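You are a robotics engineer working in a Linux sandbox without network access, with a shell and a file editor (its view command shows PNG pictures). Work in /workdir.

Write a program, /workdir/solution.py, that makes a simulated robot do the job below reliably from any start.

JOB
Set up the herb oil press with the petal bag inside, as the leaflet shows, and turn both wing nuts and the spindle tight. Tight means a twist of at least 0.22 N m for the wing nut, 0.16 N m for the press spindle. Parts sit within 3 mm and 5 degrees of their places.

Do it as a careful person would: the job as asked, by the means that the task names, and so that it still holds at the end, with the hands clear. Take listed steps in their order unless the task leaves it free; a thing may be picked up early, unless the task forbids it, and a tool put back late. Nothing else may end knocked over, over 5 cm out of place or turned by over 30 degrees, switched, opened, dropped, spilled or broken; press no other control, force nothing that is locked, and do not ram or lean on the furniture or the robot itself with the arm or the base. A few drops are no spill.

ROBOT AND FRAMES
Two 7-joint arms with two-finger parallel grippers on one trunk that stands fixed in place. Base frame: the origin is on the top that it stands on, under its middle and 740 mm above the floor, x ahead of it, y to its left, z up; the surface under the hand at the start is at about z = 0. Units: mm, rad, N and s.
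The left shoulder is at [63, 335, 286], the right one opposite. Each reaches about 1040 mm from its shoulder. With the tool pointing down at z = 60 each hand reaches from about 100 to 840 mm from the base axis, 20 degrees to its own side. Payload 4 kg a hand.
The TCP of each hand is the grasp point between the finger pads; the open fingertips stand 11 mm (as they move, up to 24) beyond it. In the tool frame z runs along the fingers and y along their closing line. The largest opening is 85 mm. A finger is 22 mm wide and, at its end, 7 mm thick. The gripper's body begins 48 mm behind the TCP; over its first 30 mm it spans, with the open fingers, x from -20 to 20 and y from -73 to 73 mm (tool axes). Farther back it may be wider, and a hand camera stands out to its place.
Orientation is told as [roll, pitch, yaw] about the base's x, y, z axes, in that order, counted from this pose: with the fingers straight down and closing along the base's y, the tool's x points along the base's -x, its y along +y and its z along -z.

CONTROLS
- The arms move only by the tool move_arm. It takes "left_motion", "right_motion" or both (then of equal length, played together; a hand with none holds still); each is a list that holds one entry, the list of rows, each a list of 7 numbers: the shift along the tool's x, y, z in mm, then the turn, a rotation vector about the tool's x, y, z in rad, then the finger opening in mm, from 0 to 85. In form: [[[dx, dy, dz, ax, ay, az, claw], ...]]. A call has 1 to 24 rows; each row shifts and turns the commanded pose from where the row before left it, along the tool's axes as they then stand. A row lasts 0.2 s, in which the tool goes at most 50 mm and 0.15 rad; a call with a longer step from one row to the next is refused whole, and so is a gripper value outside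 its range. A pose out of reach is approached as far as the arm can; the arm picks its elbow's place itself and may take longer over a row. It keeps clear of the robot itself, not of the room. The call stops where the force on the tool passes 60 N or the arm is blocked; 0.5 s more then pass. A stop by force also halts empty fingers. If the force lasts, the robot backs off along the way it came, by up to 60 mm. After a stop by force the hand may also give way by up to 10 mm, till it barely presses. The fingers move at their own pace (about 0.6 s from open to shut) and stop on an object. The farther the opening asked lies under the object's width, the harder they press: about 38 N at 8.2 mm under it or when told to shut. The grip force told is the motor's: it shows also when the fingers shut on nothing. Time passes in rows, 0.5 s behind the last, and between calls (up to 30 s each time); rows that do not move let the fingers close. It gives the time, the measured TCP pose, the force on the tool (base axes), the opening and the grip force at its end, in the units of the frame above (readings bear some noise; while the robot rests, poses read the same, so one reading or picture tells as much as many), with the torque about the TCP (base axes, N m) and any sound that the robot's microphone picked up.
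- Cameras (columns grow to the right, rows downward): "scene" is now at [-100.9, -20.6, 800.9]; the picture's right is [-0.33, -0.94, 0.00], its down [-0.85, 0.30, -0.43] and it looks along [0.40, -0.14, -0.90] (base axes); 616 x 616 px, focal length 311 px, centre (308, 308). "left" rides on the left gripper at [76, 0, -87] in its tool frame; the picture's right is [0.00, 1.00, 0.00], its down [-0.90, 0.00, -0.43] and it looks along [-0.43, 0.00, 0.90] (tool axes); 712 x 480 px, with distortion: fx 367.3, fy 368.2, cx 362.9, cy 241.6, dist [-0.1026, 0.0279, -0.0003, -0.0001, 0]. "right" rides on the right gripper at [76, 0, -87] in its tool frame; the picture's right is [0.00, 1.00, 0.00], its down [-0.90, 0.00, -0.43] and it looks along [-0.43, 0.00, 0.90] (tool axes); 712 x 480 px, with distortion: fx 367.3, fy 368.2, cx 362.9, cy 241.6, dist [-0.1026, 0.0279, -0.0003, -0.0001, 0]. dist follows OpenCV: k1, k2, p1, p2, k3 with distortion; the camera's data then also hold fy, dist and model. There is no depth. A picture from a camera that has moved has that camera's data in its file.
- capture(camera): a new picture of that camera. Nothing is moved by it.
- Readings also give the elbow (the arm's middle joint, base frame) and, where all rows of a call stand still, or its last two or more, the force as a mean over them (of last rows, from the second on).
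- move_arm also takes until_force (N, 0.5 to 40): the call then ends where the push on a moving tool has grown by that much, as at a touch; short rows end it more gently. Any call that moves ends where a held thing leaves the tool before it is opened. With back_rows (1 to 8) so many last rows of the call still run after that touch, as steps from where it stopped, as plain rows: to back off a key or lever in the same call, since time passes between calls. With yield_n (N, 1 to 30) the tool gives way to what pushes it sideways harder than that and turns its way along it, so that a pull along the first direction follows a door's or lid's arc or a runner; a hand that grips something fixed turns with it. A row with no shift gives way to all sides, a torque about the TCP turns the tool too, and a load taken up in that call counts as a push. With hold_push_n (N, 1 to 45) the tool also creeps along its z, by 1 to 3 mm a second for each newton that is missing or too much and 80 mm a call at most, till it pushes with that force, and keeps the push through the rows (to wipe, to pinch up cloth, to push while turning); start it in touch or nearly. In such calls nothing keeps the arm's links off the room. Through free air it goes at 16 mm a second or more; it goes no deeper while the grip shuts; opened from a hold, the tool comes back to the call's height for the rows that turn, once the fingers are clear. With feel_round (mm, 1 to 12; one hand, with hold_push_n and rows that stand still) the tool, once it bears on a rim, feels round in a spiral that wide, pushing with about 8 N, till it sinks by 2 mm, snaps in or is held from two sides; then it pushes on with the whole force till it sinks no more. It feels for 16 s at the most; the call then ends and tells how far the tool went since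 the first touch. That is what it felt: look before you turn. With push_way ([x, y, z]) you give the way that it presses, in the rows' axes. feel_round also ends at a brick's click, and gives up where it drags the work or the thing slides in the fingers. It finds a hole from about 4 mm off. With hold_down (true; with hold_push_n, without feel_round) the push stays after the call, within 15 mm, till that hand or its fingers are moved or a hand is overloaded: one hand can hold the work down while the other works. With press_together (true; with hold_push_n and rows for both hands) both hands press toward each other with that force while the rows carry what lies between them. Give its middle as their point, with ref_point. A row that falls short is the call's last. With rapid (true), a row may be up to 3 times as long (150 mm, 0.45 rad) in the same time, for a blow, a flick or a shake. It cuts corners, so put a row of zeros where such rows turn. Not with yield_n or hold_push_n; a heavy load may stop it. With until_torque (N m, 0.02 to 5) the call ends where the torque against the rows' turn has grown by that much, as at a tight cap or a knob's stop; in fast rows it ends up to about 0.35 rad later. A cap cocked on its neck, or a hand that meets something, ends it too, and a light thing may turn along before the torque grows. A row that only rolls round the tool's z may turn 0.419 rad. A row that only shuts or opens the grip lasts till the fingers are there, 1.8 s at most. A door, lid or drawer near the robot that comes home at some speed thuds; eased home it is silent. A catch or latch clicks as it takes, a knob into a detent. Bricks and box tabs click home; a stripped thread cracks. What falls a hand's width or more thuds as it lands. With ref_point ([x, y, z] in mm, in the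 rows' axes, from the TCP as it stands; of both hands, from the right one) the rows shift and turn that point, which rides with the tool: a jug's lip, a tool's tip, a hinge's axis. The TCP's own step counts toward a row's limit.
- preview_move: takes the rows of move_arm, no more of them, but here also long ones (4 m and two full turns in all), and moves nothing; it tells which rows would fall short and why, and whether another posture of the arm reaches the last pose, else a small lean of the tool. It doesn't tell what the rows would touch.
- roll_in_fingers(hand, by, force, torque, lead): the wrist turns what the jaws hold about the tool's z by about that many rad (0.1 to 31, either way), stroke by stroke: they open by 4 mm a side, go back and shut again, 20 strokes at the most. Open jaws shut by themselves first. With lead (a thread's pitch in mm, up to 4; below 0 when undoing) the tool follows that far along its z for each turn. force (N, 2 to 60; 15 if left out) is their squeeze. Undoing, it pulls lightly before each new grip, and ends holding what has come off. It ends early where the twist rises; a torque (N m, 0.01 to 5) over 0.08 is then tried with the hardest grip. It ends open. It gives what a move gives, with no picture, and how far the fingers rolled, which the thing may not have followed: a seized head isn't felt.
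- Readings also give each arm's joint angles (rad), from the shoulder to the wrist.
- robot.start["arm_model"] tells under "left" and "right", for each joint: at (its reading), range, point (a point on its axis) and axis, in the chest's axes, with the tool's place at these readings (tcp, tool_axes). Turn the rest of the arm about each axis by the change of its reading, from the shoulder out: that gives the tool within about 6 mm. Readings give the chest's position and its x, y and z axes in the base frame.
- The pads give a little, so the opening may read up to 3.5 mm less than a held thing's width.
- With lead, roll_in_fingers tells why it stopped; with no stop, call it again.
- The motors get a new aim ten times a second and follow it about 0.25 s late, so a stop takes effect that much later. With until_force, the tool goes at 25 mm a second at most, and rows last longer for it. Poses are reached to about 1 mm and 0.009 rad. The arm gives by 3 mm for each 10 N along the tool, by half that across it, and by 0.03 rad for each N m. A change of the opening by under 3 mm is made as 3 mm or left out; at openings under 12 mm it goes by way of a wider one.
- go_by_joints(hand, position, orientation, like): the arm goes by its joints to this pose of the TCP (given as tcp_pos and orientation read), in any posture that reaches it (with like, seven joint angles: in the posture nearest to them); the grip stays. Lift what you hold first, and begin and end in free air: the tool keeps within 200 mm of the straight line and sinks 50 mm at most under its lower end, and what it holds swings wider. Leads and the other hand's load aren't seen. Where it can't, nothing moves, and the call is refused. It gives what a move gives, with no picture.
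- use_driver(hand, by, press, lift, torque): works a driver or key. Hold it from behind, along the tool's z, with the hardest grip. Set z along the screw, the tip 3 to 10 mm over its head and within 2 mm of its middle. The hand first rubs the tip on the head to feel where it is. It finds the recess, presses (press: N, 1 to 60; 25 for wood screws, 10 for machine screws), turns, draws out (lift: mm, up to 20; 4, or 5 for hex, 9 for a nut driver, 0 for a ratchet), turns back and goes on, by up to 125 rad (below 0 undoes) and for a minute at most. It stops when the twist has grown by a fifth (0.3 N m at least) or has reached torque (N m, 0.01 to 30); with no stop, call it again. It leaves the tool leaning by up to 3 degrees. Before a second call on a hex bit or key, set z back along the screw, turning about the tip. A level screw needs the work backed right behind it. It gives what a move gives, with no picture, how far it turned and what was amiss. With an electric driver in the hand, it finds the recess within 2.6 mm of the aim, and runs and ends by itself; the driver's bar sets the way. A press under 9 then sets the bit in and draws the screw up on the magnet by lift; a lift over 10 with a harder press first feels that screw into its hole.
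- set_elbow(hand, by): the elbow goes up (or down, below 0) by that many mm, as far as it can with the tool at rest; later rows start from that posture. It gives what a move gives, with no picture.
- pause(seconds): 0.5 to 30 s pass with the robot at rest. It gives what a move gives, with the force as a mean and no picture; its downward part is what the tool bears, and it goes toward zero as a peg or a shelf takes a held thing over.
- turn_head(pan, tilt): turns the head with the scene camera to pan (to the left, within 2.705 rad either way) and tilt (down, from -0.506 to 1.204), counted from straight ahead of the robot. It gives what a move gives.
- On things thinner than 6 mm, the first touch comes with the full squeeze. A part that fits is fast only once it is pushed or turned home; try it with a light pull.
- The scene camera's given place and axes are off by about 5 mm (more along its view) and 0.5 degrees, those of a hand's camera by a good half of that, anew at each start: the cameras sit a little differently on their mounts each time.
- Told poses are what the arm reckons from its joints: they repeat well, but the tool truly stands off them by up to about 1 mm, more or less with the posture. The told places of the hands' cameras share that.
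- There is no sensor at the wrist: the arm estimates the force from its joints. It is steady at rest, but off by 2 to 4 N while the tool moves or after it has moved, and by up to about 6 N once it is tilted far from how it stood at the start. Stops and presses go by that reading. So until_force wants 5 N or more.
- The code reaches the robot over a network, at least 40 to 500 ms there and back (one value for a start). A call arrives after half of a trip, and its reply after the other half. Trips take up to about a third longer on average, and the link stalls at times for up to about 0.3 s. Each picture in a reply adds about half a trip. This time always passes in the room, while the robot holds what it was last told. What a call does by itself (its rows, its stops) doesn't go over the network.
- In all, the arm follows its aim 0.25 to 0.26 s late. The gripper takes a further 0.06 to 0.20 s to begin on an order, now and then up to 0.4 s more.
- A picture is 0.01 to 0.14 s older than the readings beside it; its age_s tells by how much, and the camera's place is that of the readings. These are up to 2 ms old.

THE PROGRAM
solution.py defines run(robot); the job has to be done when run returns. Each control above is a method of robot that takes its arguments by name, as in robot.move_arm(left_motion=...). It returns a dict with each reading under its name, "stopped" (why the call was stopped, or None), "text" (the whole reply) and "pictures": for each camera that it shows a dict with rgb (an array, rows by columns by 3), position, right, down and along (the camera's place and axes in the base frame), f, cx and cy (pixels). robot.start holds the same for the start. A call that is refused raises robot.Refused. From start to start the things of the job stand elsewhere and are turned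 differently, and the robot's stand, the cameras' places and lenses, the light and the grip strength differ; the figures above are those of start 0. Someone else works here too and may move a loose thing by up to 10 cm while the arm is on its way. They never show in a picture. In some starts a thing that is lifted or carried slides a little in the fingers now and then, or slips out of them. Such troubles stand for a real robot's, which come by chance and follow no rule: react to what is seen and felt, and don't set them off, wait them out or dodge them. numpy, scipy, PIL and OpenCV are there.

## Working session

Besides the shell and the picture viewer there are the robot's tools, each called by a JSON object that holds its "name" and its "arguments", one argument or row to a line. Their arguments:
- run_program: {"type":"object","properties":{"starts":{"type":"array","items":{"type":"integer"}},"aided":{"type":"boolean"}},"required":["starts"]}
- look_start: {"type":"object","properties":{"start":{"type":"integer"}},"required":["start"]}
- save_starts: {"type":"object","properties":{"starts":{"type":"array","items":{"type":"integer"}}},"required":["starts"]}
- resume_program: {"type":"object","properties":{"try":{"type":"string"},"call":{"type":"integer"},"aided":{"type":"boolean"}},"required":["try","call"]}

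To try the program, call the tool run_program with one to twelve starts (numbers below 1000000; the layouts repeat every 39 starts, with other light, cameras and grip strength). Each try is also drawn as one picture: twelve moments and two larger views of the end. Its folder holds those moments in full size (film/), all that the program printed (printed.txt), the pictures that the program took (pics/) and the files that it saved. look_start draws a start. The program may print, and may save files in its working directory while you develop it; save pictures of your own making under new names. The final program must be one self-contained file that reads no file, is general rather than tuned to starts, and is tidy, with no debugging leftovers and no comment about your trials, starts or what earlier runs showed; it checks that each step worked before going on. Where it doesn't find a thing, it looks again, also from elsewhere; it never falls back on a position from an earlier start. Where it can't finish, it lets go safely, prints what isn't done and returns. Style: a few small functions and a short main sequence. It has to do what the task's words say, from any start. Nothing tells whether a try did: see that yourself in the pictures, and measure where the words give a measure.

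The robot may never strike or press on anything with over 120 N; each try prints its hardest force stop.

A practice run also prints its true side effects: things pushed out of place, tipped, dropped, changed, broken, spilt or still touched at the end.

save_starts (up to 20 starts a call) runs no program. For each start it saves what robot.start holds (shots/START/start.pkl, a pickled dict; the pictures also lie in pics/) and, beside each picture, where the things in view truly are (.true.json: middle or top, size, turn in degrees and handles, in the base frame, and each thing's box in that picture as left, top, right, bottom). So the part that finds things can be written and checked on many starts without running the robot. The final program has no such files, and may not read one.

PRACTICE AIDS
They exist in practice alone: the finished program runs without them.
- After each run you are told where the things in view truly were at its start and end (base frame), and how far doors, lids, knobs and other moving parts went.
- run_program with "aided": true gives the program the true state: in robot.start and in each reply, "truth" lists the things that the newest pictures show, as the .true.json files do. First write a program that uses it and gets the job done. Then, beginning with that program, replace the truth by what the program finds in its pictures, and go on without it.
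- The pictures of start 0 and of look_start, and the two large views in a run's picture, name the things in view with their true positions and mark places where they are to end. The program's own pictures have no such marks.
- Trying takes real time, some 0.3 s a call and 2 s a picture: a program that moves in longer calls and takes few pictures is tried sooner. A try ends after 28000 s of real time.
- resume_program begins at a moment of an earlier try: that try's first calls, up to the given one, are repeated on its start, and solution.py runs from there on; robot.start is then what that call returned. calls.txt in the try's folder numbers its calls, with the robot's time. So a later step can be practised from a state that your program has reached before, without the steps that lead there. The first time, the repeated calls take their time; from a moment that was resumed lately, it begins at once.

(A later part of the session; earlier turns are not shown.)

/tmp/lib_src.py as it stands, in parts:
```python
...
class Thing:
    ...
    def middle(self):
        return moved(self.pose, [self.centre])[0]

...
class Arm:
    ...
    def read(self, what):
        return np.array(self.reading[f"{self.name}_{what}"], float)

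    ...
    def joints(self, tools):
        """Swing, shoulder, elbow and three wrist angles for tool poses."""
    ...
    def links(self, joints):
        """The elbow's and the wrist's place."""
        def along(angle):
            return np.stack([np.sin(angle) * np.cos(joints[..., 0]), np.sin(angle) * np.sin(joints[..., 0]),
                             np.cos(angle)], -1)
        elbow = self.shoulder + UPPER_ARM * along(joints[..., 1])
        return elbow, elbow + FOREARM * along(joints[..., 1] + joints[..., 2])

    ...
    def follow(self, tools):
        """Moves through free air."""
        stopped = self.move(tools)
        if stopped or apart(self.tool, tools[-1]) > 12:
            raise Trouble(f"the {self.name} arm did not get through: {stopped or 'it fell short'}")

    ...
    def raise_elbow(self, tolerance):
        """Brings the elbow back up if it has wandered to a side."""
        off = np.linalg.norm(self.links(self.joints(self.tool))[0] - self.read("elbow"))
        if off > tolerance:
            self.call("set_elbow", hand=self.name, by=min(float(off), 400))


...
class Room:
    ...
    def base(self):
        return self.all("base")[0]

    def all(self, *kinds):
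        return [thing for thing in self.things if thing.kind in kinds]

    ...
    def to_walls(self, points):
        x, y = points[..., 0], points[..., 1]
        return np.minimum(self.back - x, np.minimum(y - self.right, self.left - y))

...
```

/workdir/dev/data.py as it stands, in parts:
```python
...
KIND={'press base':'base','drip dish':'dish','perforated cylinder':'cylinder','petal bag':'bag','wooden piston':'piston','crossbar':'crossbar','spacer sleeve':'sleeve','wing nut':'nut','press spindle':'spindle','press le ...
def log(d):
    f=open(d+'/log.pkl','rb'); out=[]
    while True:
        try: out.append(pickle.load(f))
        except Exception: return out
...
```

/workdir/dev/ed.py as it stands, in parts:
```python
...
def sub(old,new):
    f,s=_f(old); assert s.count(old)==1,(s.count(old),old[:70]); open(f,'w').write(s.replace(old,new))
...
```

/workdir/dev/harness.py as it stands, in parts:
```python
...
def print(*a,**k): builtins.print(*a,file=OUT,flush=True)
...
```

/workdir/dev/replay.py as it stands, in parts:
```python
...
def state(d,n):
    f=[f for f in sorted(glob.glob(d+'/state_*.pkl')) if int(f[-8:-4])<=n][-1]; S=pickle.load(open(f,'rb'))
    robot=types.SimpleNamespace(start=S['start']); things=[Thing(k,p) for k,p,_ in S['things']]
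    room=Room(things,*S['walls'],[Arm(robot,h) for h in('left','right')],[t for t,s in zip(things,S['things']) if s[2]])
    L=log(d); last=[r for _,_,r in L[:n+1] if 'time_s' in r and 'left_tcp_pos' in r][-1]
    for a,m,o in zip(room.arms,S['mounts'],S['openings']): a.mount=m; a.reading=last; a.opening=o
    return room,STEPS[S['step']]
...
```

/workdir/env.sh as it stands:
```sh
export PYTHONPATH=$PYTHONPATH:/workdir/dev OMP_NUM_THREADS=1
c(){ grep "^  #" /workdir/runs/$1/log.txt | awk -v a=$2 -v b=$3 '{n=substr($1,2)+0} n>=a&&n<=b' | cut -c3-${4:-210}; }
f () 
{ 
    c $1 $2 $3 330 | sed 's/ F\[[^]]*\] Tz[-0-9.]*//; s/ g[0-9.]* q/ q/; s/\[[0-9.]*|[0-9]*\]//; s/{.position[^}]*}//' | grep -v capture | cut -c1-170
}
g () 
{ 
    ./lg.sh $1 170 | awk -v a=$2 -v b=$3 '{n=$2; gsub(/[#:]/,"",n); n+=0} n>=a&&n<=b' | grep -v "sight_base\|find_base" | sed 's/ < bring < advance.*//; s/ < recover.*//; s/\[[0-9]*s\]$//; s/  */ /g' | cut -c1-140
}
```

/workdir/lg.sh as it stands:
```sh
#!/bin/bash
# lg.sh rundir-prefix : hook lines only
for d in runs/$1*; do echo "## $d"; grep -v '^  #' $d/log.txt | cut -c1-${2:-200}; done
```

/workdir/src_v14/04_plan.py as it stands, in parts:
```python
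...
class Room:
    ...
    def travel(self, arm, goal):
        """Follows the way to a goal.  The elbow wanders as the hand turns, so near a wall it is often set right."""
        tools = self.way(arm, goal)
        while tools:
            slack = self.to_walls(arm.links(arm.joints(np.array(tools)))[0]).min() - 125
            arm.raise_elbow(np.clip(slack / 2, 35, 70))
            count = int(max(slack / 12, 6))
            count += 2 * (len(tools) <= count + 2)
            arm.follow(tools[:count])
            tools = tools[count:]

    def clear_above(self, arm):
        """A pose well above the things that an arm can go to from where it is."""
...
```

```bash
cd /workdir && . ./env.sh && cat dev/hooks.py | head -120; cat dev/replay.py; ls runs/043_start3002 | head -20
```

```text
import sys, time, traceback, pickle, builtins; sys.path.insert(0,'/workdir/dev')
from harness import Log, print as say
from data import KIND
cv2.setNumThreads(1)
np.set_printoptions(precision=1,suppress=True,linewidth=200)
G=globals(); R=[None]; ROOM=[None]
def vs(thing,frame=None):
    tr=[t for t in R[0].truth or [] if KIND.get(t['name'])==thing.kind]; th=thing if frame is None else thing.at(frame)
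    tilt=np.degrees(np.arccos(np.clip(th.pose[2,2],-1,1)))
    if not tr: return f'{th.middle} t{tilt:.0f}'
    t=min(tr,key=lambda t:np.linalg.norm(th.middle-t['centre']))
    return f"{th.middle.round()} err{th.middle-t['centre']} t{tilt:.0f}/{t['tilt']:.0f}"
def hook(name,after=None,before=None):
    f=G[name]
    def g(*a,**k):
        t=time.process_time(); b=before(*a,**k) if before else None
        r=f(*a,**k)
        try:
            m=after(r,b,*a,**k) if after else ''
            if m is not None: say(f'{name} #{R[0].n} {m} [{time.process_time()-t:.0f}s]')
        except Exception: say(traceback.format_exc())
        return r
    G[name]=g
def ready(room,b,*a):
    ROOM[0]=room
    return ' '.join(f'{t.kind[:3]}{t.middle.round().astype(int)}' for t in room.loose(*PARTS))+' mounts '+str([np.r_[a.mount[:3,3],np.degrees(rotation(a.mount))] for a in room.arms])
hook('get_ready',ready)
hook('next_move',lambda m,b,*a: f"{m.load.thing.kind} {m.purpose} {m.cost:.0f} {m.load.arm.name} w{m.load.hold.width}/{m.load.opening} tilt {np.degrees(lean(m.load.origin@m.load.grasp)):.0f}>{np.degrees(lean(m.place@m.load.grasp)):.0f} to {m.place[:3,3].round()}" if m.load else 'none')
hook('plan_push',lambda r,b,room,th: f'{th.kind} {r[0]:.0f} {r[1] and (r[1].name,r[2][:3,3],np.degrees(lean(r[2])).round(),r[3])}')
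hook('found_in_press',lambda r,b,room,th,step: f'{r} {vs(th)}' if r or R[0].n>b else None,lambda *a: R[0].n)
hook('inspect',lambda v,b,room,arm,th: f'{th.kind} {vs(th)} moved {np.linalg.norm(b-th.middle):.1f} sup {support(th,v,room.obstacles(th)):.2f}',lambda room,arm,th: th.middle)
hook('pick',lambda r,b,room,load,v: f'op {load.arm.load.opening} {vs(load.thing,load.arm.tool@inverse(load.arm.load.grasp))}')
hook('check_grasp',lambda r,b,room,arm,v: f'{vs(arm.load.thing)} sup {support(arm.load.thing,[v],room.obstacles(arm.load.thing)):.2f}'+(f' SLID {(inverse(b)@arm.load.grasp)[:3,3]} {np.degrees(rotation(inverse(b)@arm.load.grasp))}' if b is not arm.load.grasp else ''),lambda room,arm,v: arm.load.grasp)
hook('sight_base',lambda r,b,room,v: f'{vs(room.base)} by {room.base.middle-b} sup {support(room.base,[v],room.obstacles(room.base)):.2f}',lambda room,v: room.base.middle)
hook('lower',lambda r,b,room,arm,place,mouth: f'calls {R[0].n-b} off {(arm.tool@inverse(arm.load.grasp))[:3,3]-place[:3,3]} F{arm.read("force")} {vs(arm.load.thing,arm.tool@inverse(arm.load.grasp))}',lambda *a: R[0].n)
hook('confirm',lambda r,b,room,arm,th,step,h: f'{vs(th)} local {(inverse(place_for(room,step,h))@th.pose)[:3,3]}')
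hook('turn_nut',lambda r,b,*a: f'calls {R[0].n-b}',lambda *a: R[0].n)
hook('put_aside',lambda r,b,*a: '')
hook('twist_rises',lambda r,b,arm: f'{r} calls {R[0].n-b} T {arm.read("torque")[2]:.2f}',lambda arm: R[0].n)
hook('turn_spindle',lambda r,b,arm,p: f'calls {R[0].n-b}',lambda *a: R[0].n)
hook('look_again',lambda r,b,room,*a: ' '.join(f'{t.kind[:3]}{t.middle.round().astype(int)}' for t in room.loose(*PARTS)))
hook('find_base',lambda r,b,room: vs(room.base))
def dump(room,step):
    pickle.dump(dict(n=R[0].n,step=STEPS.index(step),things=[(t.kind,t.pose,t in room.fitted) for t in room.things],walls=(room.back,room.right,room.left),mounts=[a.mount for a in room.arms],openings=[a.opening for a in room.arms],start={k:v for k,v in R[0].start.items() if k!='pictures'}),open(f'state_{R[0].n:04d}.pkl','wb'))
hook('advance',lambda *a: None,dump)
hook('carry_out',lambda r,b,room,step: f"==== {step.kind} done t={R[0].last['time_s']} real={time.time()-R[0].t0:.0f}")
_init=Trouble.__init__
def _told(self,*a):
    _init(self,*a); say(f'TROUBLE #{R[0].n}: {a[0]} @',' < '.join(f.name for f in traceback.extract_stack()[-2:-12:-1] if f.name not in ('g','run','<module>'))[:90])
Trouble.__init__=_told
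_run=run
def run(robot):
    R[0]=Log(robot)
    try: _run(R[0])
    except Exception: say(traceback.format_exc()); builtins.print('CRASH',traceback.format_exc()[-300:])
"""dev: pictures and room states of a hooked run"""
import sys,pickle,types,glob; sys.path.insert(0,'/workdir/dev')
from lib import *
def state(d,n):
    f=[f for f in sorted(glob.glob(d+'/state_*.pkl')) if int(f[-8:-4])<=n][-1]; S=pickle.load(open(f,'rb'))
    robot=types.SimpleNamespace(start=S['start']); things=[Thing(k,p) for k,p,_ in S['things']]
    room=Room(things,*S['walls'],[Arm(robot,h) for h in('left','right')],[t for t,s in zip(things,S['things']) if s[2]])
    L=log(d); last=[r for _,_,r in L[:n+1] if 'time_s' in r and 'left_tcp_pos' in r][-1]
    for a,m,o in zip(room.arms,S['mounts'],S['openings']): a.mount=m; a.reading=last; a.opening=o
    return room,STEPS[S['step']]
_cache={}
def view(d,n,room):
    """the view of call n (a capture)"""
    if d not in _cache: _cache[d]=log(d)
    L=_cache[d]; caps=[i for i,l in enumerate(L) if l[0]=='capture']; assert n in caps,[c for c in caps if abs(c-n)<9]
    files=[f for f in sorted(glob.glob(d+'/pics/*.png'),key=lambda f:int(f.split('/')[-1].split('_')[0])) if '/000_' not in f]
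    cam=L[n][1]['camera']; p=dict(L[n][2]['pictures'][cam]); p['rgb']=cv2.imread(files[caps.index(n)])[...,::-1].copy()
    if cam=='scene': return View(p)
    r=[r for _,_,r in L[:n] if 'left_tcp_pos' in r][-1]; a=[a for a in room.arms if a.name==cam][0]
    v=View(p,a.mount,hand_model(tool_of(r,cam),r[cam+'_opening'])); v.truth=L[n][2].get('truth'); v.tool=tool_of(r,cam); return v
def captures(d,a,b):
    if d not in _cache: _cache[d]=log(d)
    return [i for i,l in enumerate(_cache[d]) if l[0]=='capture' and a<=i<=b]
calls.txt
film
film.png
log.pkl
log.txt
pics
printed.txt
solution.py
state_0056.pkl
state_0083.pkl
state_0110.pkl
state_0177.pkl
state_0248.pkl
state_0317.pkl
state_0388.pkl
state_0419.pkl
state_0444.pkl
state_0467.pkl
state_0491.pkl
state_0521.pkl
```

```bash
cd /workdir && . ./env.sh && cat > /tmp/e1.py <<'E'
from replay import *
d='runs/043_start3002'
room,step=state(d,915); L=log(d); arm=room.arms[1]
print(room.back,room.right,room.left, arm.shoulder)
for n in range(917,936):
    r=L[n][2]
    if 'right_elbow' not in r: continue
    arm.reading=r
    e=arm.links(arm.joints(arm.tool))[0]
    print(n,L[n][0],np.round(r['right_elbow']),e.round(),np.round(r['right_joint angles'],2), round(float(room.to_walls(np.array(r['right_elbow'])))))
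for n in (923,925): print(L[n][2]['text'][:300])
E
python /tmp/e1.py; grep -n "leant on" runs/043_start3002/log.txt | head -1 | cut -c1-700
```

```text
638.0 -636.0 538.0 [  62.7 -334.5  285.7]
917 move_arm [ 363. -499.  524.] [ 386. -428.  538.] [-0.49  0.97 -0.36  1.49 -0.06  1.18 -0.08] 137
918 move_arm [ 344. -491.  551.] [ 366. -422.  564.] [-0.5   0.89 -0.37  1.48 -0.08  1.26 -0.1 ] 145
919 set_elbow [ 355. -451.  561.] [ 365. -422.  565.] [-0.37  0.86 -0.14  1.49 -0.23  1.28  0.04] 185
920 move_arm [ 222. -349.  674.] [ 224. -342.  674.] [-0.08  0.4  -0.03  1.83  0.01  0.92 -0.28] 287
921 move_arm [ 195. -361.  683.] [ 195. -334.  685.] [-0.18  0.34 -0.22  1.94  0.1   0.87  0.38] 275
922 move_arm [ 171. -370.  690.] [ 168. -329.  693.] [-0.3   0.29 -0.42  2.03  0.16  0.85  1.07] 266
923 set_elbow [ 170. -370.  690.] [ 167. -329.  693.] [-0.3   0.29 -0.42  2.04  0.16  0.85  1.07] 266
924 move_arm [ 150. -376.  694.] [ 144. -327.  699.] [-0.41  0.25 -0.58  2.12  0.18  0.83  1.66] 260
925 set_elbow [ 148. -375.  695.] [ 142. -327.  699.] [-0.41  0.25 -0.58  2.12  0.18  0.82  1.67] 261
926 move_arm [ 248. -581.  567.] [ 309. -459.  604.] [-0.91  0.85 -0.67  1.83 -0.22  1.21  2.35] 55
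928 move_arm [ 247. -577.  570.] [ 306. -455.  607.] [-0.9   0.84 -0.68  1.84 -0.22  1.2   2.35] 59
929 move_arm [ 257. -572.  569.] [ 314. -461.  599.] [-0.87  0.84 -0.61  1.85 -0.24  1.17  2.41] 64
930 move_arm [ 252. -569.  574.] [ 308. -458.  604.] [-0.87  0.83 -0.61  1.85 -0.25  1.18  2.4 ] 67
932 move_arm [ 256. -572.  569.] [ 312. -460.  600.] [-0.87  0.84 -0.61  1.84 -0.25  1.2   2.4 ] 64
933 move_arm [ 266. -578.  556.] [ 325. -465.  588.] [-0.86  0.88 -0.6   1.84 -0.24  1.16  2.41] 58
934 move_arm [ 263. -578.  558.] [ 322. -465.  591.] [-0.87  0.87 -0.6   1.85 -0.24  1.15  2.41] 58
935 move_arm [ 263. -579.  558.] [ 322. -466.  590.] [-0.87  0.88 -0.6   1.85 -0.24  1.15  2.42] 57
time_s: 1685.8
left_tcp_pos: [462.6, 334.9, 449.7]
left_orientation: [0.004, 0.001, 3.138]
left_force: [-2.1, 0.8, 3.4]
left_torque: [-0.15, -0.42, -0.03]
left_opening: 34.1
left_grasp_force: 0.0
left_joint angles: [-0.002, 0.227, 0.024, 1.141, -0.01, 1.773, 0.026]
left_elbow: [154.2, 336.0, 696.0]

time_s: 1688.4
left_tcp_pos: [462.6, 334.8, 449.7]
left_orientation: [0.004, 0.001, 3.138]
left_force: [-2.2, 0.9, 3.5]
left_torque: [-0.16, -0.44, -0.03]
left_opening: 34.1
left_grasp_force: 0.1
left_joint angles: [-0.002, 0.227, 0.024, 1.141, -0.01, 1.773, 0.026]
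left_elbow: [154.1, 335.9, 696.1]

1101:  #929 t1693.9 r 6 {'until_force': 6} p[369.8,-307.7,134.1] o[0.011,0.892,-1.19] F[0.2,1.8,-2.4] Tz-0.18 op35.0/45.1 g27.4 q[-0.9,0.8,-0.6,1.8,-0.2,1.2,2.4] stopped in row 6 (right hand): the arm was blocked (upper arm on something outside); the commanded pose is now the measured one {'the right upper arm leant on something,up to 73 N': '','hardest press of base,trunk or arm so far': '72 N','stops so far': 1} [2.8|2099]
```

```bash
cd /workdir && . ./env.sh && cat > dev/elbows.py <<'E'
"""dev: nearest approach of the elbows to the side walls in hooked runs"""
from replay import *
from data import KIND
for d in sorted(glob.glob(f'runs/{sys.argv[1]}_start*')):
    L=log(d); by=None
    for _,_,r in L:
        for t in r.get('truth') or []:
            if KIND.get(t['name'])=='base': by=t['centre'][1]; break
        if by is not None: break
    if by is None:
        room,_=state(d,200); by=room.base.middle[1]
    rows=[]
    for n,(name,a,r) in enumerate(L):
        if 'right_elbow' in r and n>8:
            for h,s in(('right',-1),('left',1)):
                rows.append((600-s*(r[h+'_elbow'][1]-by),n,h[0],name[:4],[k for k in a if 'motion' not in k and k!='hand'][:1]))
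    rows.sort(key=lambda x:x[0]); out=[]
    for x in rows:
        if all(abs(x[1]-y[1])>25 for y in out): out.append(x)
        if len(out)==3: break
    print(d[5:],f'{by:.0f}',len(L),sum(l[0]=='set_elbow' for l in L),' | '.join(f'{x[0]:.0f} #{x[1]}{x[2]} {x[3]}{x[4] or ""}' for x in out))
E
python dev/elbows.py 043; python dev/elbows.py 044
```

```text
043_start3001 -148 708 32 110 #472l move | 110 #390l move | 110 #618l move
043_start3002 -48 978 61 67 #926r move | 92 #406l move | 168 #214l move
043_start3003 -148 479 23 121 #12l move | 140 #77l set_['by'] | 155 #39l move
043_start3004 2 605 29 112 #133l move | 203 #106l move | 208 #432l move
043_start3005 -148 829 32 95 #104l move | 105 #437l move | 106 #329l move
043_start3006 -48 619 25 110 #463r move | 180 #334r move | 189 #386r move
043_start3007 -148 851 53 87 #463l move | 100 #176l move | 101 #223l move
043_start3008 -148 600 40 106 #353l move | 107 #426l move | 107 #13l move
043_start3009 -148 593 36 95 #146l move | 109 #12l move | 112 #113l move
043_start3010 -48 520 27 186 #56l move | 205 #11l move | 205 #247r move
043_start3011 -148 617 38 99 #412l move | 99 #438l move['until_force'] | 99 #464l move
043_start3012 52 851 37 142 #526r move | 157 #448r move | 171 #169r move
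044_start3013 -98 620 42 138 #421l move | 143 #176l move | 150 #146l move
044_start3014 52 672 41 90 #630r move | 178 #271r move | 188 #177r move
044_start3015 -48 563 25 123 #282r move | 169 #417r move | 205 #11l move
044_start3016 -148 976 53 96 #408r move | 102 #293r move['until_force'] | 109 #440l move
044_start3017 -148 971 35 88 #781r move['until_force'] | 93 #304r move | 94 #652r move
044_start3018 -148 435 20 108 #12l move | 114 #431l move | 115 #164l move
044_start3019 -148 480 29 109 #12l move | 138 #466l move | 138 #385l move
044_start3020 -98 565 29 142 #111l move | 145 #139l move | 158 #11l move
044_start3021 -148 539 29 103 #65l move | 109 #189l move | 109 #535l move
044_start3022 -148 578 19 110 #167l move | 110 #193l move | 114 #12l move
044_start3023 -148 630 48 93 #98l move | 96 #188l move | 111 #138l move
044_start3024 -148 642 37 107 #160l move | 136 #188l move | 136 #214l move
```

```bash
cd /workdir && . ./env.sh && cat dev/ed.py && cat build.sh && python - <<'E'
from ed import *
sub('''        while tools:
            slack = self.to_walls(arm.links(arm.joints(np.array(tools)))[0]).min() - 125
            arm.raise_elbow(np.clip(slack / 2, 35, 70))
            count = int(max(slack / 12, 6))
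            count += 2 * (len(tools) <= count + 2)
            arm.follow(tools[:count])
            tools = tools[count:]
''','''        while tools:
            slack = self.to_walls(arm.links(arm.joints(np.array(tools)))[0]).min() - 125
            arm.raise_elbow(np.clip(slack / 2, 35, 70))
            count = int(max(slack / 12, 4))
            arm.follow(tools[:count])
            tools = tools[count:]
        if self.to_walls(arm.read("elbow")) < 110:
            arm.raise_elbow(35)
''')
E
grep -n "def travel" -A13 src/04_plan.py; awk 'length>120' src/*.py | wc -l
```

```text
import glob
def _f(old):
    fs=[f for f in sorted(glob.glob('/workdir/src/0*.py'))+['/workdir/dev/hooks.py'] if old in open(f).read()]
    assert len(fs)==1,(fs,old[:70]); return fs[0],open(fs[0]).read()
def sub(old,new):
    f,s=_f(old); assert s.count(old)==1,(s.count(old),old[:70]); open(f,'w').write(s.replace(old,new))
def between(a,b,new):
    f,s=_f(a); assert s.count(a)==1,a; i=s.index(a); j=s.index(b,i+1) if b else len(s); open(f,'w').write(s[:i]+new+s[j:])
#!/bin/bash
# build.sh [dev files]: src/0*.py (+ dev files) -> solution.py
cd /workdir; cat src/0*.py "$@" > solution.py; python3 -c "import ast;ast.parse(open('solution.py').read())"; wc -l solution.py
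82:    def travel(self, arm, goal):
83-        """Follows the way to a goal.  The elbow wanders as the hand turns, so near a wall it is often set right."""
84-        tools = self.way(arm, goal)
85-        while tools:
86-            slack = self.to_walls(arm.links(arm.joints(np.array(tools)))[0]).min() - 125
87-            arm.raise_elbow(np.clip(slack / 2, 35, 70))
88-            count = int(max(slack / 12, 4))
89-            arm.follow(tools[:count])
90-            tools = tools[count:]
91-        if self.to_walls(arm.read("elbow")) < 110:
92-            arm.raise_elbow(35)
93-
94-    def clear_above(self, arm):
95-        """A pose well above the things that an arm can go to from where it is."""
0
```

```bash
cd /workdir && cat src/01_shapes.py
```

```text
"""Sets up the herb oil press as its leaflet shows, then turns both wing nuts and the spindle tight.

Every thing is a small solid model.  The models are fitted to the cameras' pictures, and grasps and
paths are planned among them.  Units are mm, rad, N and N m; a pose is a 4 x 4 matrix in the base frame.
"""
from collections import Counter
from contextlib import suppress
from dataclasses import dataclass, field, replace
from functools import cached_property
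from itertools import product

import cv2
import numpy as np
from scipy import ndimage
from scipy.optimize import least_squares
from scipy.spatial.transform import Rotation

X, Y, Z = np.eye(3)


class Trouble(Exception):
    """A step did not go as planned."""


SETBACKS = Trouble, ValueError, IndexError      # the last two are how a fit or a plan fails that has nothing to go on


# ---------------------------------------------------------------- poses

def pose(at=(0, 0, 0), turn=(0, 0, 0)):
    """The pose with this place and this rotation vector (or matrix)."""
    result = np.eye(4)
    turn = np.asarray(turn, float)
    result[:3, :3] = turn if turn.ndim == 2 else cv2.Rodrigues(turn)[0]
    result[:3, 3] = at
    return result


def moved(frame, points):
    """Points of a frame (or of many frames) in the axes that the frame is given in."""
    return np.asarray(points) @ np.swapaxes(frame[..., :3, :3], -1, -2) + frame[..., None, :3, 3]


def rotation(frame):
    return Rotation.from_matrix(frame[..., :3, :3]).as_rotvec()


def unit(vectors):
    return vectors / (np.linalg.norm(vectors, axis=-1, keepdims=True) + 1e-12)


def apart(a, b):
    return float(np.linalg.norm(a[:3, 3] - b[:3, 3]))


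def lean(frame):
    """The angle between a frame's z axis and the vertical, whichever way it points."""
    return np.arccos(np.clip(np.abs(frame[..., 2, 2]), 0, 1))


def yaw_of(frame):
    return np.arctan2(frame[1, 0], frame[0, 0])


def raised(frame, by):
    return pose(by * Z) @ frame


inverse = np.linalg.inv


# ---------------------------------------------------------------- solid models

class Prism:
    """A convex outline, or a circle with a bore, drawn out along z."""

    def __init__(self, low, high, radius=0, bore=0, outline=None, frame=None, colour=None):
        self.low, self.high, self.radius, self.bore, self.colour = low, high, radius, bore, colour
        self.frame = pose() if frame is None else frame
        self.round = outline is None
        self.outline = polygon(radius, 28) if self.round else np.array(outline, float)
        sides = unit(np.roll(self.outline, -1, axis=0) - self.outline)
        self.normals = np.c_[sides[:, 1], -sides[:, 0]]
        self.offsets = (self.normals * self.outline).sum(1)
        self.corners = moved(self.frame, [(*xy, z) for z in (low, high) for xy in self.outline])

    def distance(self, points):
        local = (points - self.frame[:3, 3]) @ self.frame[:3, :3]
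        if self.round:
            reach = np.hypot(local[..., 0], local[..., 1])
            side = np.maximum(reach - self.radius, self.bore - reach) if self.bore else reach - self.radius
        else:
            side = (local[..., :2] @ self.normals.T - self.offsets).max(-1)
        end = np.maximum(self.low - local[..., 2], local[..., 2] - self.high)
        return np.where((side > 0) & (end > 0), np.hypot(side, end), np.maximum(side, end))

    def hides(self, points, eyes, skin=0.25):
        """Whether the lines from points to eyes pass through the solid."""
        start = (points - self.frame[:3, 3]) @ self.frame[:3, :3]
        way = (eyes - points) @ self.frame[:3, :3] + 1e-6
        low, high = ((z - start[..., 2]) / way[..., 2] for z in (self.low + skin, self.high - skin))
        enter, leave = np.maximum(np.minimum(low, high), 0), np.minimum(np.maximum(low, high), 1)
        if not self.round:
            rates = way[..., :2] @ self.normals.T
            crossings = (self.offsets - skin - start[..., :2] @ self.normals.T) / rates
            return (np.maximum(enter, np.where(rates < 0, crossings, 0).max(-1))
                    < np.minimum(leave, np.where(rates > 0, crossings, 1).min(-1)))
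        speed = way[..., 0] ** 2 + way[..., 1] ** 2
        nearest = -(start[..., 0] * way[..., 0] + start[..., 1] * way[..., 1]) / speed
        miss = start[..., 0] ** 2 + start[..., 1] ** 2 - nearest ** 2 * speed
        wall, bore = (np.sqrt(np.maximum(radius ** 2 - miss, 0) / speed)
                      for radius in (self.radius - skin, self.bore and self.bore + skin))
        enter, leave = np.maximum(enter - nearest, -wall), np.minimum(leave - nearest, wall)
        return (enter < leave) & ((enter < -bore) | (leave > bore))

    @cached_property
    def creases(self):
        """The sharp edges, cut into short pieces."""
        counts = {radius: int(np.clip(2 * radius, 10, 64)) for radius in (self.radius, self.bore) if radius}
        loops = [polygon(radius / np.cos(np.pi / count), count) for radius, count in counts.items()]
        lines = [((*a, z), (*b, z)) for loop in loops or [self.outline] for z in (self.low, self.high)
                 for a, b in zip(loop, np.roll(loop, -1, axis=0))]
        if not self.round:
            lines += [((*xy, self.low), (*xy, self.high)) for xy in self.outline]
        return np.vstack([pieces(*ends) for ends in lines]) if not self.round else np.array(lines)

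    def edges(self, eyes):
        """For each eye, the two ends of each piece of the sharp edges and of the round side's outline."""
        lines = np.broadcast_to(self.creases, (len(eyes), *self.creases.shape))
        if self.round:
            local = (eyes - self.frame[:3, 3]) @ self.frame[:3, :3]
            spread = np.arccos(np.minimum(self.radius / np.hypot(local[:, 0], local[:, 1]), 1))
            angles = np.arctan2(local[:, 1], local[:, 0]) + np.array([spread, -spread])
            feet = self.radius * np.stack([np.cos(angles), np.sin(angles), 0 * angles], -1)
            lines = np.concatenate([lines, *(feet[:, :, None, None] + pieces(self.low * Z, self.high * Z))], 1)
        return lines @ self.frame[:3, :3].T + self.frame[:3, 3]


class Cushion(Prism):
    """A disc so rounded that only its outline shows; `power` runs from 2, an egg, up to a sharp disc."""

    def __init__(self, radius, height, power, colour):
        super().__init__(0.12 * height, 0.88 * height, 0.8 * radius, colour=colour)
        self.half, self.power, self.centre = np.array([radius, height / 2]), power, height / 2 * Z
        rises = (-99, -3, -1, -0.3, 0, 0.3, 1, 3, 99)
        self.corners = self.farthest(np.array([(*way, rise) for rise in rises for way in polygon(1, 20)]))
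        self.creases = self.corners[:, None]

    def farthest(self, ways):
        """The points of the surface that lie farthest in these directions."""
        pulls = self.half * np.stack([np.linalg.norm(ways[..., :2], axis=-1), np.abs(ways[..., 2])], -1)
        shares = pulls / np.linalg.norm(pulls, self.power / (self.power - 1), -1, keepdims=True)
        reach = self.half * shares ** (1 / (self.power - 1))
        out, up = unit(ways[..., :2]) * reach[..., :1], np.sign(ways[..., 2:]) * reach[..., 1:]
        return self.centre + np.concatenate([out, up], -1)

    def distance(self, points):
        spans = np.stack([np.linalg.norm(points[..., :2], axis=-1), points[..., 2] - self.half[1]], -1)
        scale = np.linalg.norm(spans / self.half, self.power, -1) + 1e-9
        return np.linalg.norm(spans, axis=-1) * (1 - 1 / scale) + 0.5

    def edges(self, eyes):
        sights = eyes - self.centre
        side = unit(np.cross(sights, Z + 1e-3 * X))
        ways = polygon(1, 36) @ np.stack([side, np.cross(unit(sights), side)], 1)
        loop = self.farthest(ways + (self.half.mean() * sights / (sights ** 2).sum(1, keepdims=True))[:, None])
        loop = np.stack([loop, (loop + np.roll(loop, -1, 1)) / 2], 2).reshape(len(eyes), -1, 3)
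        return np.stack([loop, np.roll(loop, -1, 1)], 2)


def pieces(a, b):
    points = np.linspace(a, b, int(np.clip(np.linalg.norm(np.subtract(a, b)) / 3.5, 1, 24)) + 1)
    return np.stack([points[:-1], points[1:]], 1)


def polygon(radius, count):
    angles = np.arange(count) * 2 * np.pi / count
    return radius * np.c_[np.cos(angles), np.sin(angles)]


def block(length, width, low, high, x=0, y=0, colour=None):
    outline = np.array([(-1, -1), (1, -1), (1, 1), (-1, 1)]) * (length / 2, width / 2)
    return Prism(low, high, outline=outline + (x, y), colour=colour)


def rod(radius, low, high, x=0, y=0, bore=0, colour=None):
    return Prism(low, high, radius, bore, frame=pose((x, y, 0)), colour=colour)


def upright(outline, thickness, yaw=0.0, colour=None):
    """An outline in the x-z plane, drawn out along y."""
    return Prism(-thickness / 2, thickness / 2, outline=outline, colour=colour,
                 frame=pose(turn=yaw * Z) @ pose(turn=np.pi / 2 * X))


POST_X, POST_TOP, SHOULDER_TOP, BOARD_TOP, HOLDER_TOP = 70, 140, 61, 9, 28
HOLDER = pose((85, 40, BOARD_TOP))
WING = [(7, 1.3), (20.6, 9.2), (20.6, 20.6), (17.8, 22.4), (13.6, 22.4), (7, 11.2)]
SHAPES = {
    "base": [block(179.8, 119.6, 0, 10.3, colour="green"), rod(50.7, 10.3, 16, bore=45.9),
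             *(rod(radius, low, high, x) for x in (-POST_X, POST_X)
               for radius, low, high in ((9, 10.3, SHOULDER_TOP), (3.95, SHOULDER_TOP, 137), (3, 137, POST_TOP)))],
    "dish": [rod(45, 0, 26, bore=42, colour="white"), rod(42, 0, 3.5, colour="white"),
             rod(23, 3.5, 10, colour="white")],
    "cylinder": [rod(28.9, 0, 63.8, bore=25.9, colour="dark")],
    "bag": [Cushion(23, 36.4, 4.2, "yellow")],
    "piston": [rod(22.5, 0, 2.5), rod(25, 2.5, 10, colour="brown"), rod(10, 10, 46, colour="brown")],
    "sleeve": [rod(8.9, 0, 49.7, bore=4.2, colour="dark")],
    "crossbar": [block(171.9, 29.8, 0, 13.9, colour="green"), rod(6.4, 0, 13.9),
                 *(rod(4.6, 0, 13.9, x) for x in (-POST_X, POST_X))],
    "nut": [rod(8.7, 0, 11.6, bore=3.9, colour="yellow"), *(upright(WING, 4.6, yaw, "yellow") for yaw in (0, np.pi))],
    "spindle": [rod(5.4, 0, 56), rod(10, 56, 65.5, colour="dark"), rod(21.9, 65.5, 81, colour="dark")],
    "board": [block(270, 240, 0, BOARD_TOP, colour="board")],
    "holder": [rod(16, 0, HOLDER_TOP, bore=6.8)],
    "pegs": [*(rod(3.5, BOARD_TOP, 23, x, 75) for x in (-75, 0)),
             *(block(10, 60, BOARD_TOP, 17, x, -80) for x in (-40, 40))],
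    "column": [rod(55, 0, 330)],
    "idle arm": [rod(120, 150, 770, 20), block(400, 110, 640, 830, 200), rod(85, 430, 830, 410)],
    "leaflet": [upright([(-96.5, 0), (96.5, 0), (0, 265)], 420)],
}


class Thing:
    """A solid model at a pose."""

    def __init__(self, kind, frame, prisms=None):
        self.kind, self.pose, self.prisms = kind, frame, prisms or SHAPES[kind]
        self.corners = np.vstack([prism.corners for prism in self.prisms])
        self.centre = (self.corners.min(0) + self.corners.max(0)) / 2
        self.radius = np.linalg.norm(self.corners - self.centre, axis=1).max()
        self.round = all(prism.round for prism in self.prisms)

    def at(self, frame):
        return Thing(self.kind, frame, self.prisms)

    def skin(self):
        """Points along the sharp edges."""
        return np.vstack([moved(prism.frame, prism.creases[::3, 0]) for prism in self.prisms])

    @property
    def middle(self):
        return moved(self.pose, [self.centre])[0]

    def hides(self, points, eye):
        """Whether the thing stands between points and an eye."""
        rays, aim = unit(points - eye), self.middle - eye
        hidden = (rays @ aim) ** 2 > aim @ aim - self.radius ** 2
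        if hidden.any():
            local, eye = moved(inverse(self.pose), points[hidden]), moved(inverse(self.pose), [eye])
            hidden[hidden] = np.any([prism.hides(local, eye) for prism in self.prisms], 0)
        return hidden

    def distance(self, points, within=40.0):
        """How far points are from the solid (negative inside); exact only up to `within`."""
        local = (points - self.pose[:3, 3]) @ self.pose[:3, :3]
        result = np.full(local.shape[:-1], within)
        for prism in self.prisms:
            near = ((local > prism.corners.min(0) - within) & (local < prism.corners.max(0) + within)).all(-1)
            if near.any():
                result[near] = np.minimum(result[near], prism.distance(local[near]))
        return result


def distance(things, points, within=40.0):
    result = np.full(np.shape(points)[:-1], within)
    for thing in things:
        result = np.minimum(result, thing.distance(points, within))
    return result


def fingertip(opening):
    """How far the fingertips stand beyond the TCP; the fingers swing on links 57 mm long."""
    return np.sqrt(57.0 ** 2 - (opening / 2 - 5.3) ** 2) - 32.6


def hand_spheres(opening):
    """The hand as rows of x, y, z and radius in the tool frame; the finger pads are bare points."""
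    tip, y = fingertip(opening), opening / 2
    finger = [(x, y + out, tip - back, 0) for x in np.linspace(-11, 11, 7) for out in (0, 6.5)
              for back in (0, 4, 8, 13, 19, 25, 31, 37) if abs(x) == 11 or back == 0 or out == 0 and x == 0]
    finger += [(x, y + 9, tip - back, 3.5) for x in (-4, 4) for back in (10, 16, 22, 28, 34, 40)]
    finger += [(x, y + out, tip - back, 7) for x in (-9, 0, 9) for out, back in ((7, 45), (16, 49), (25, 52))]
    knuckle = np.array([56 + 0.08 * opening, -62 - 0.27 * opening])
    finger += [(x, *(share * knuckle + (1 - share) * np.array([y + 25, tip - 52])), 9)
               for x in (-7, 7) for share in (0.33, 0.67, 1)]
    body = [(x, side, -64, 16) for x in (-6, 6) for side in (-18, 0, 18)] + [(0, side, -85, 22) for side in (-22, 22)]
    body += [(0, 0, z, 44) for z in range(-120, -330, -35)]
    body += [(-42, side, z, 16) for side in (-8, 8) for z in (-93, -109)]
    body += [(79, 0, -98, 22), (52, 0, -113, 12)] + [(60, side, -152, 24) for side in (-28, 0, 28)]
    return np.array(finger + [(x, -side, z, r) for x, side, z, r in finger] + body)
```

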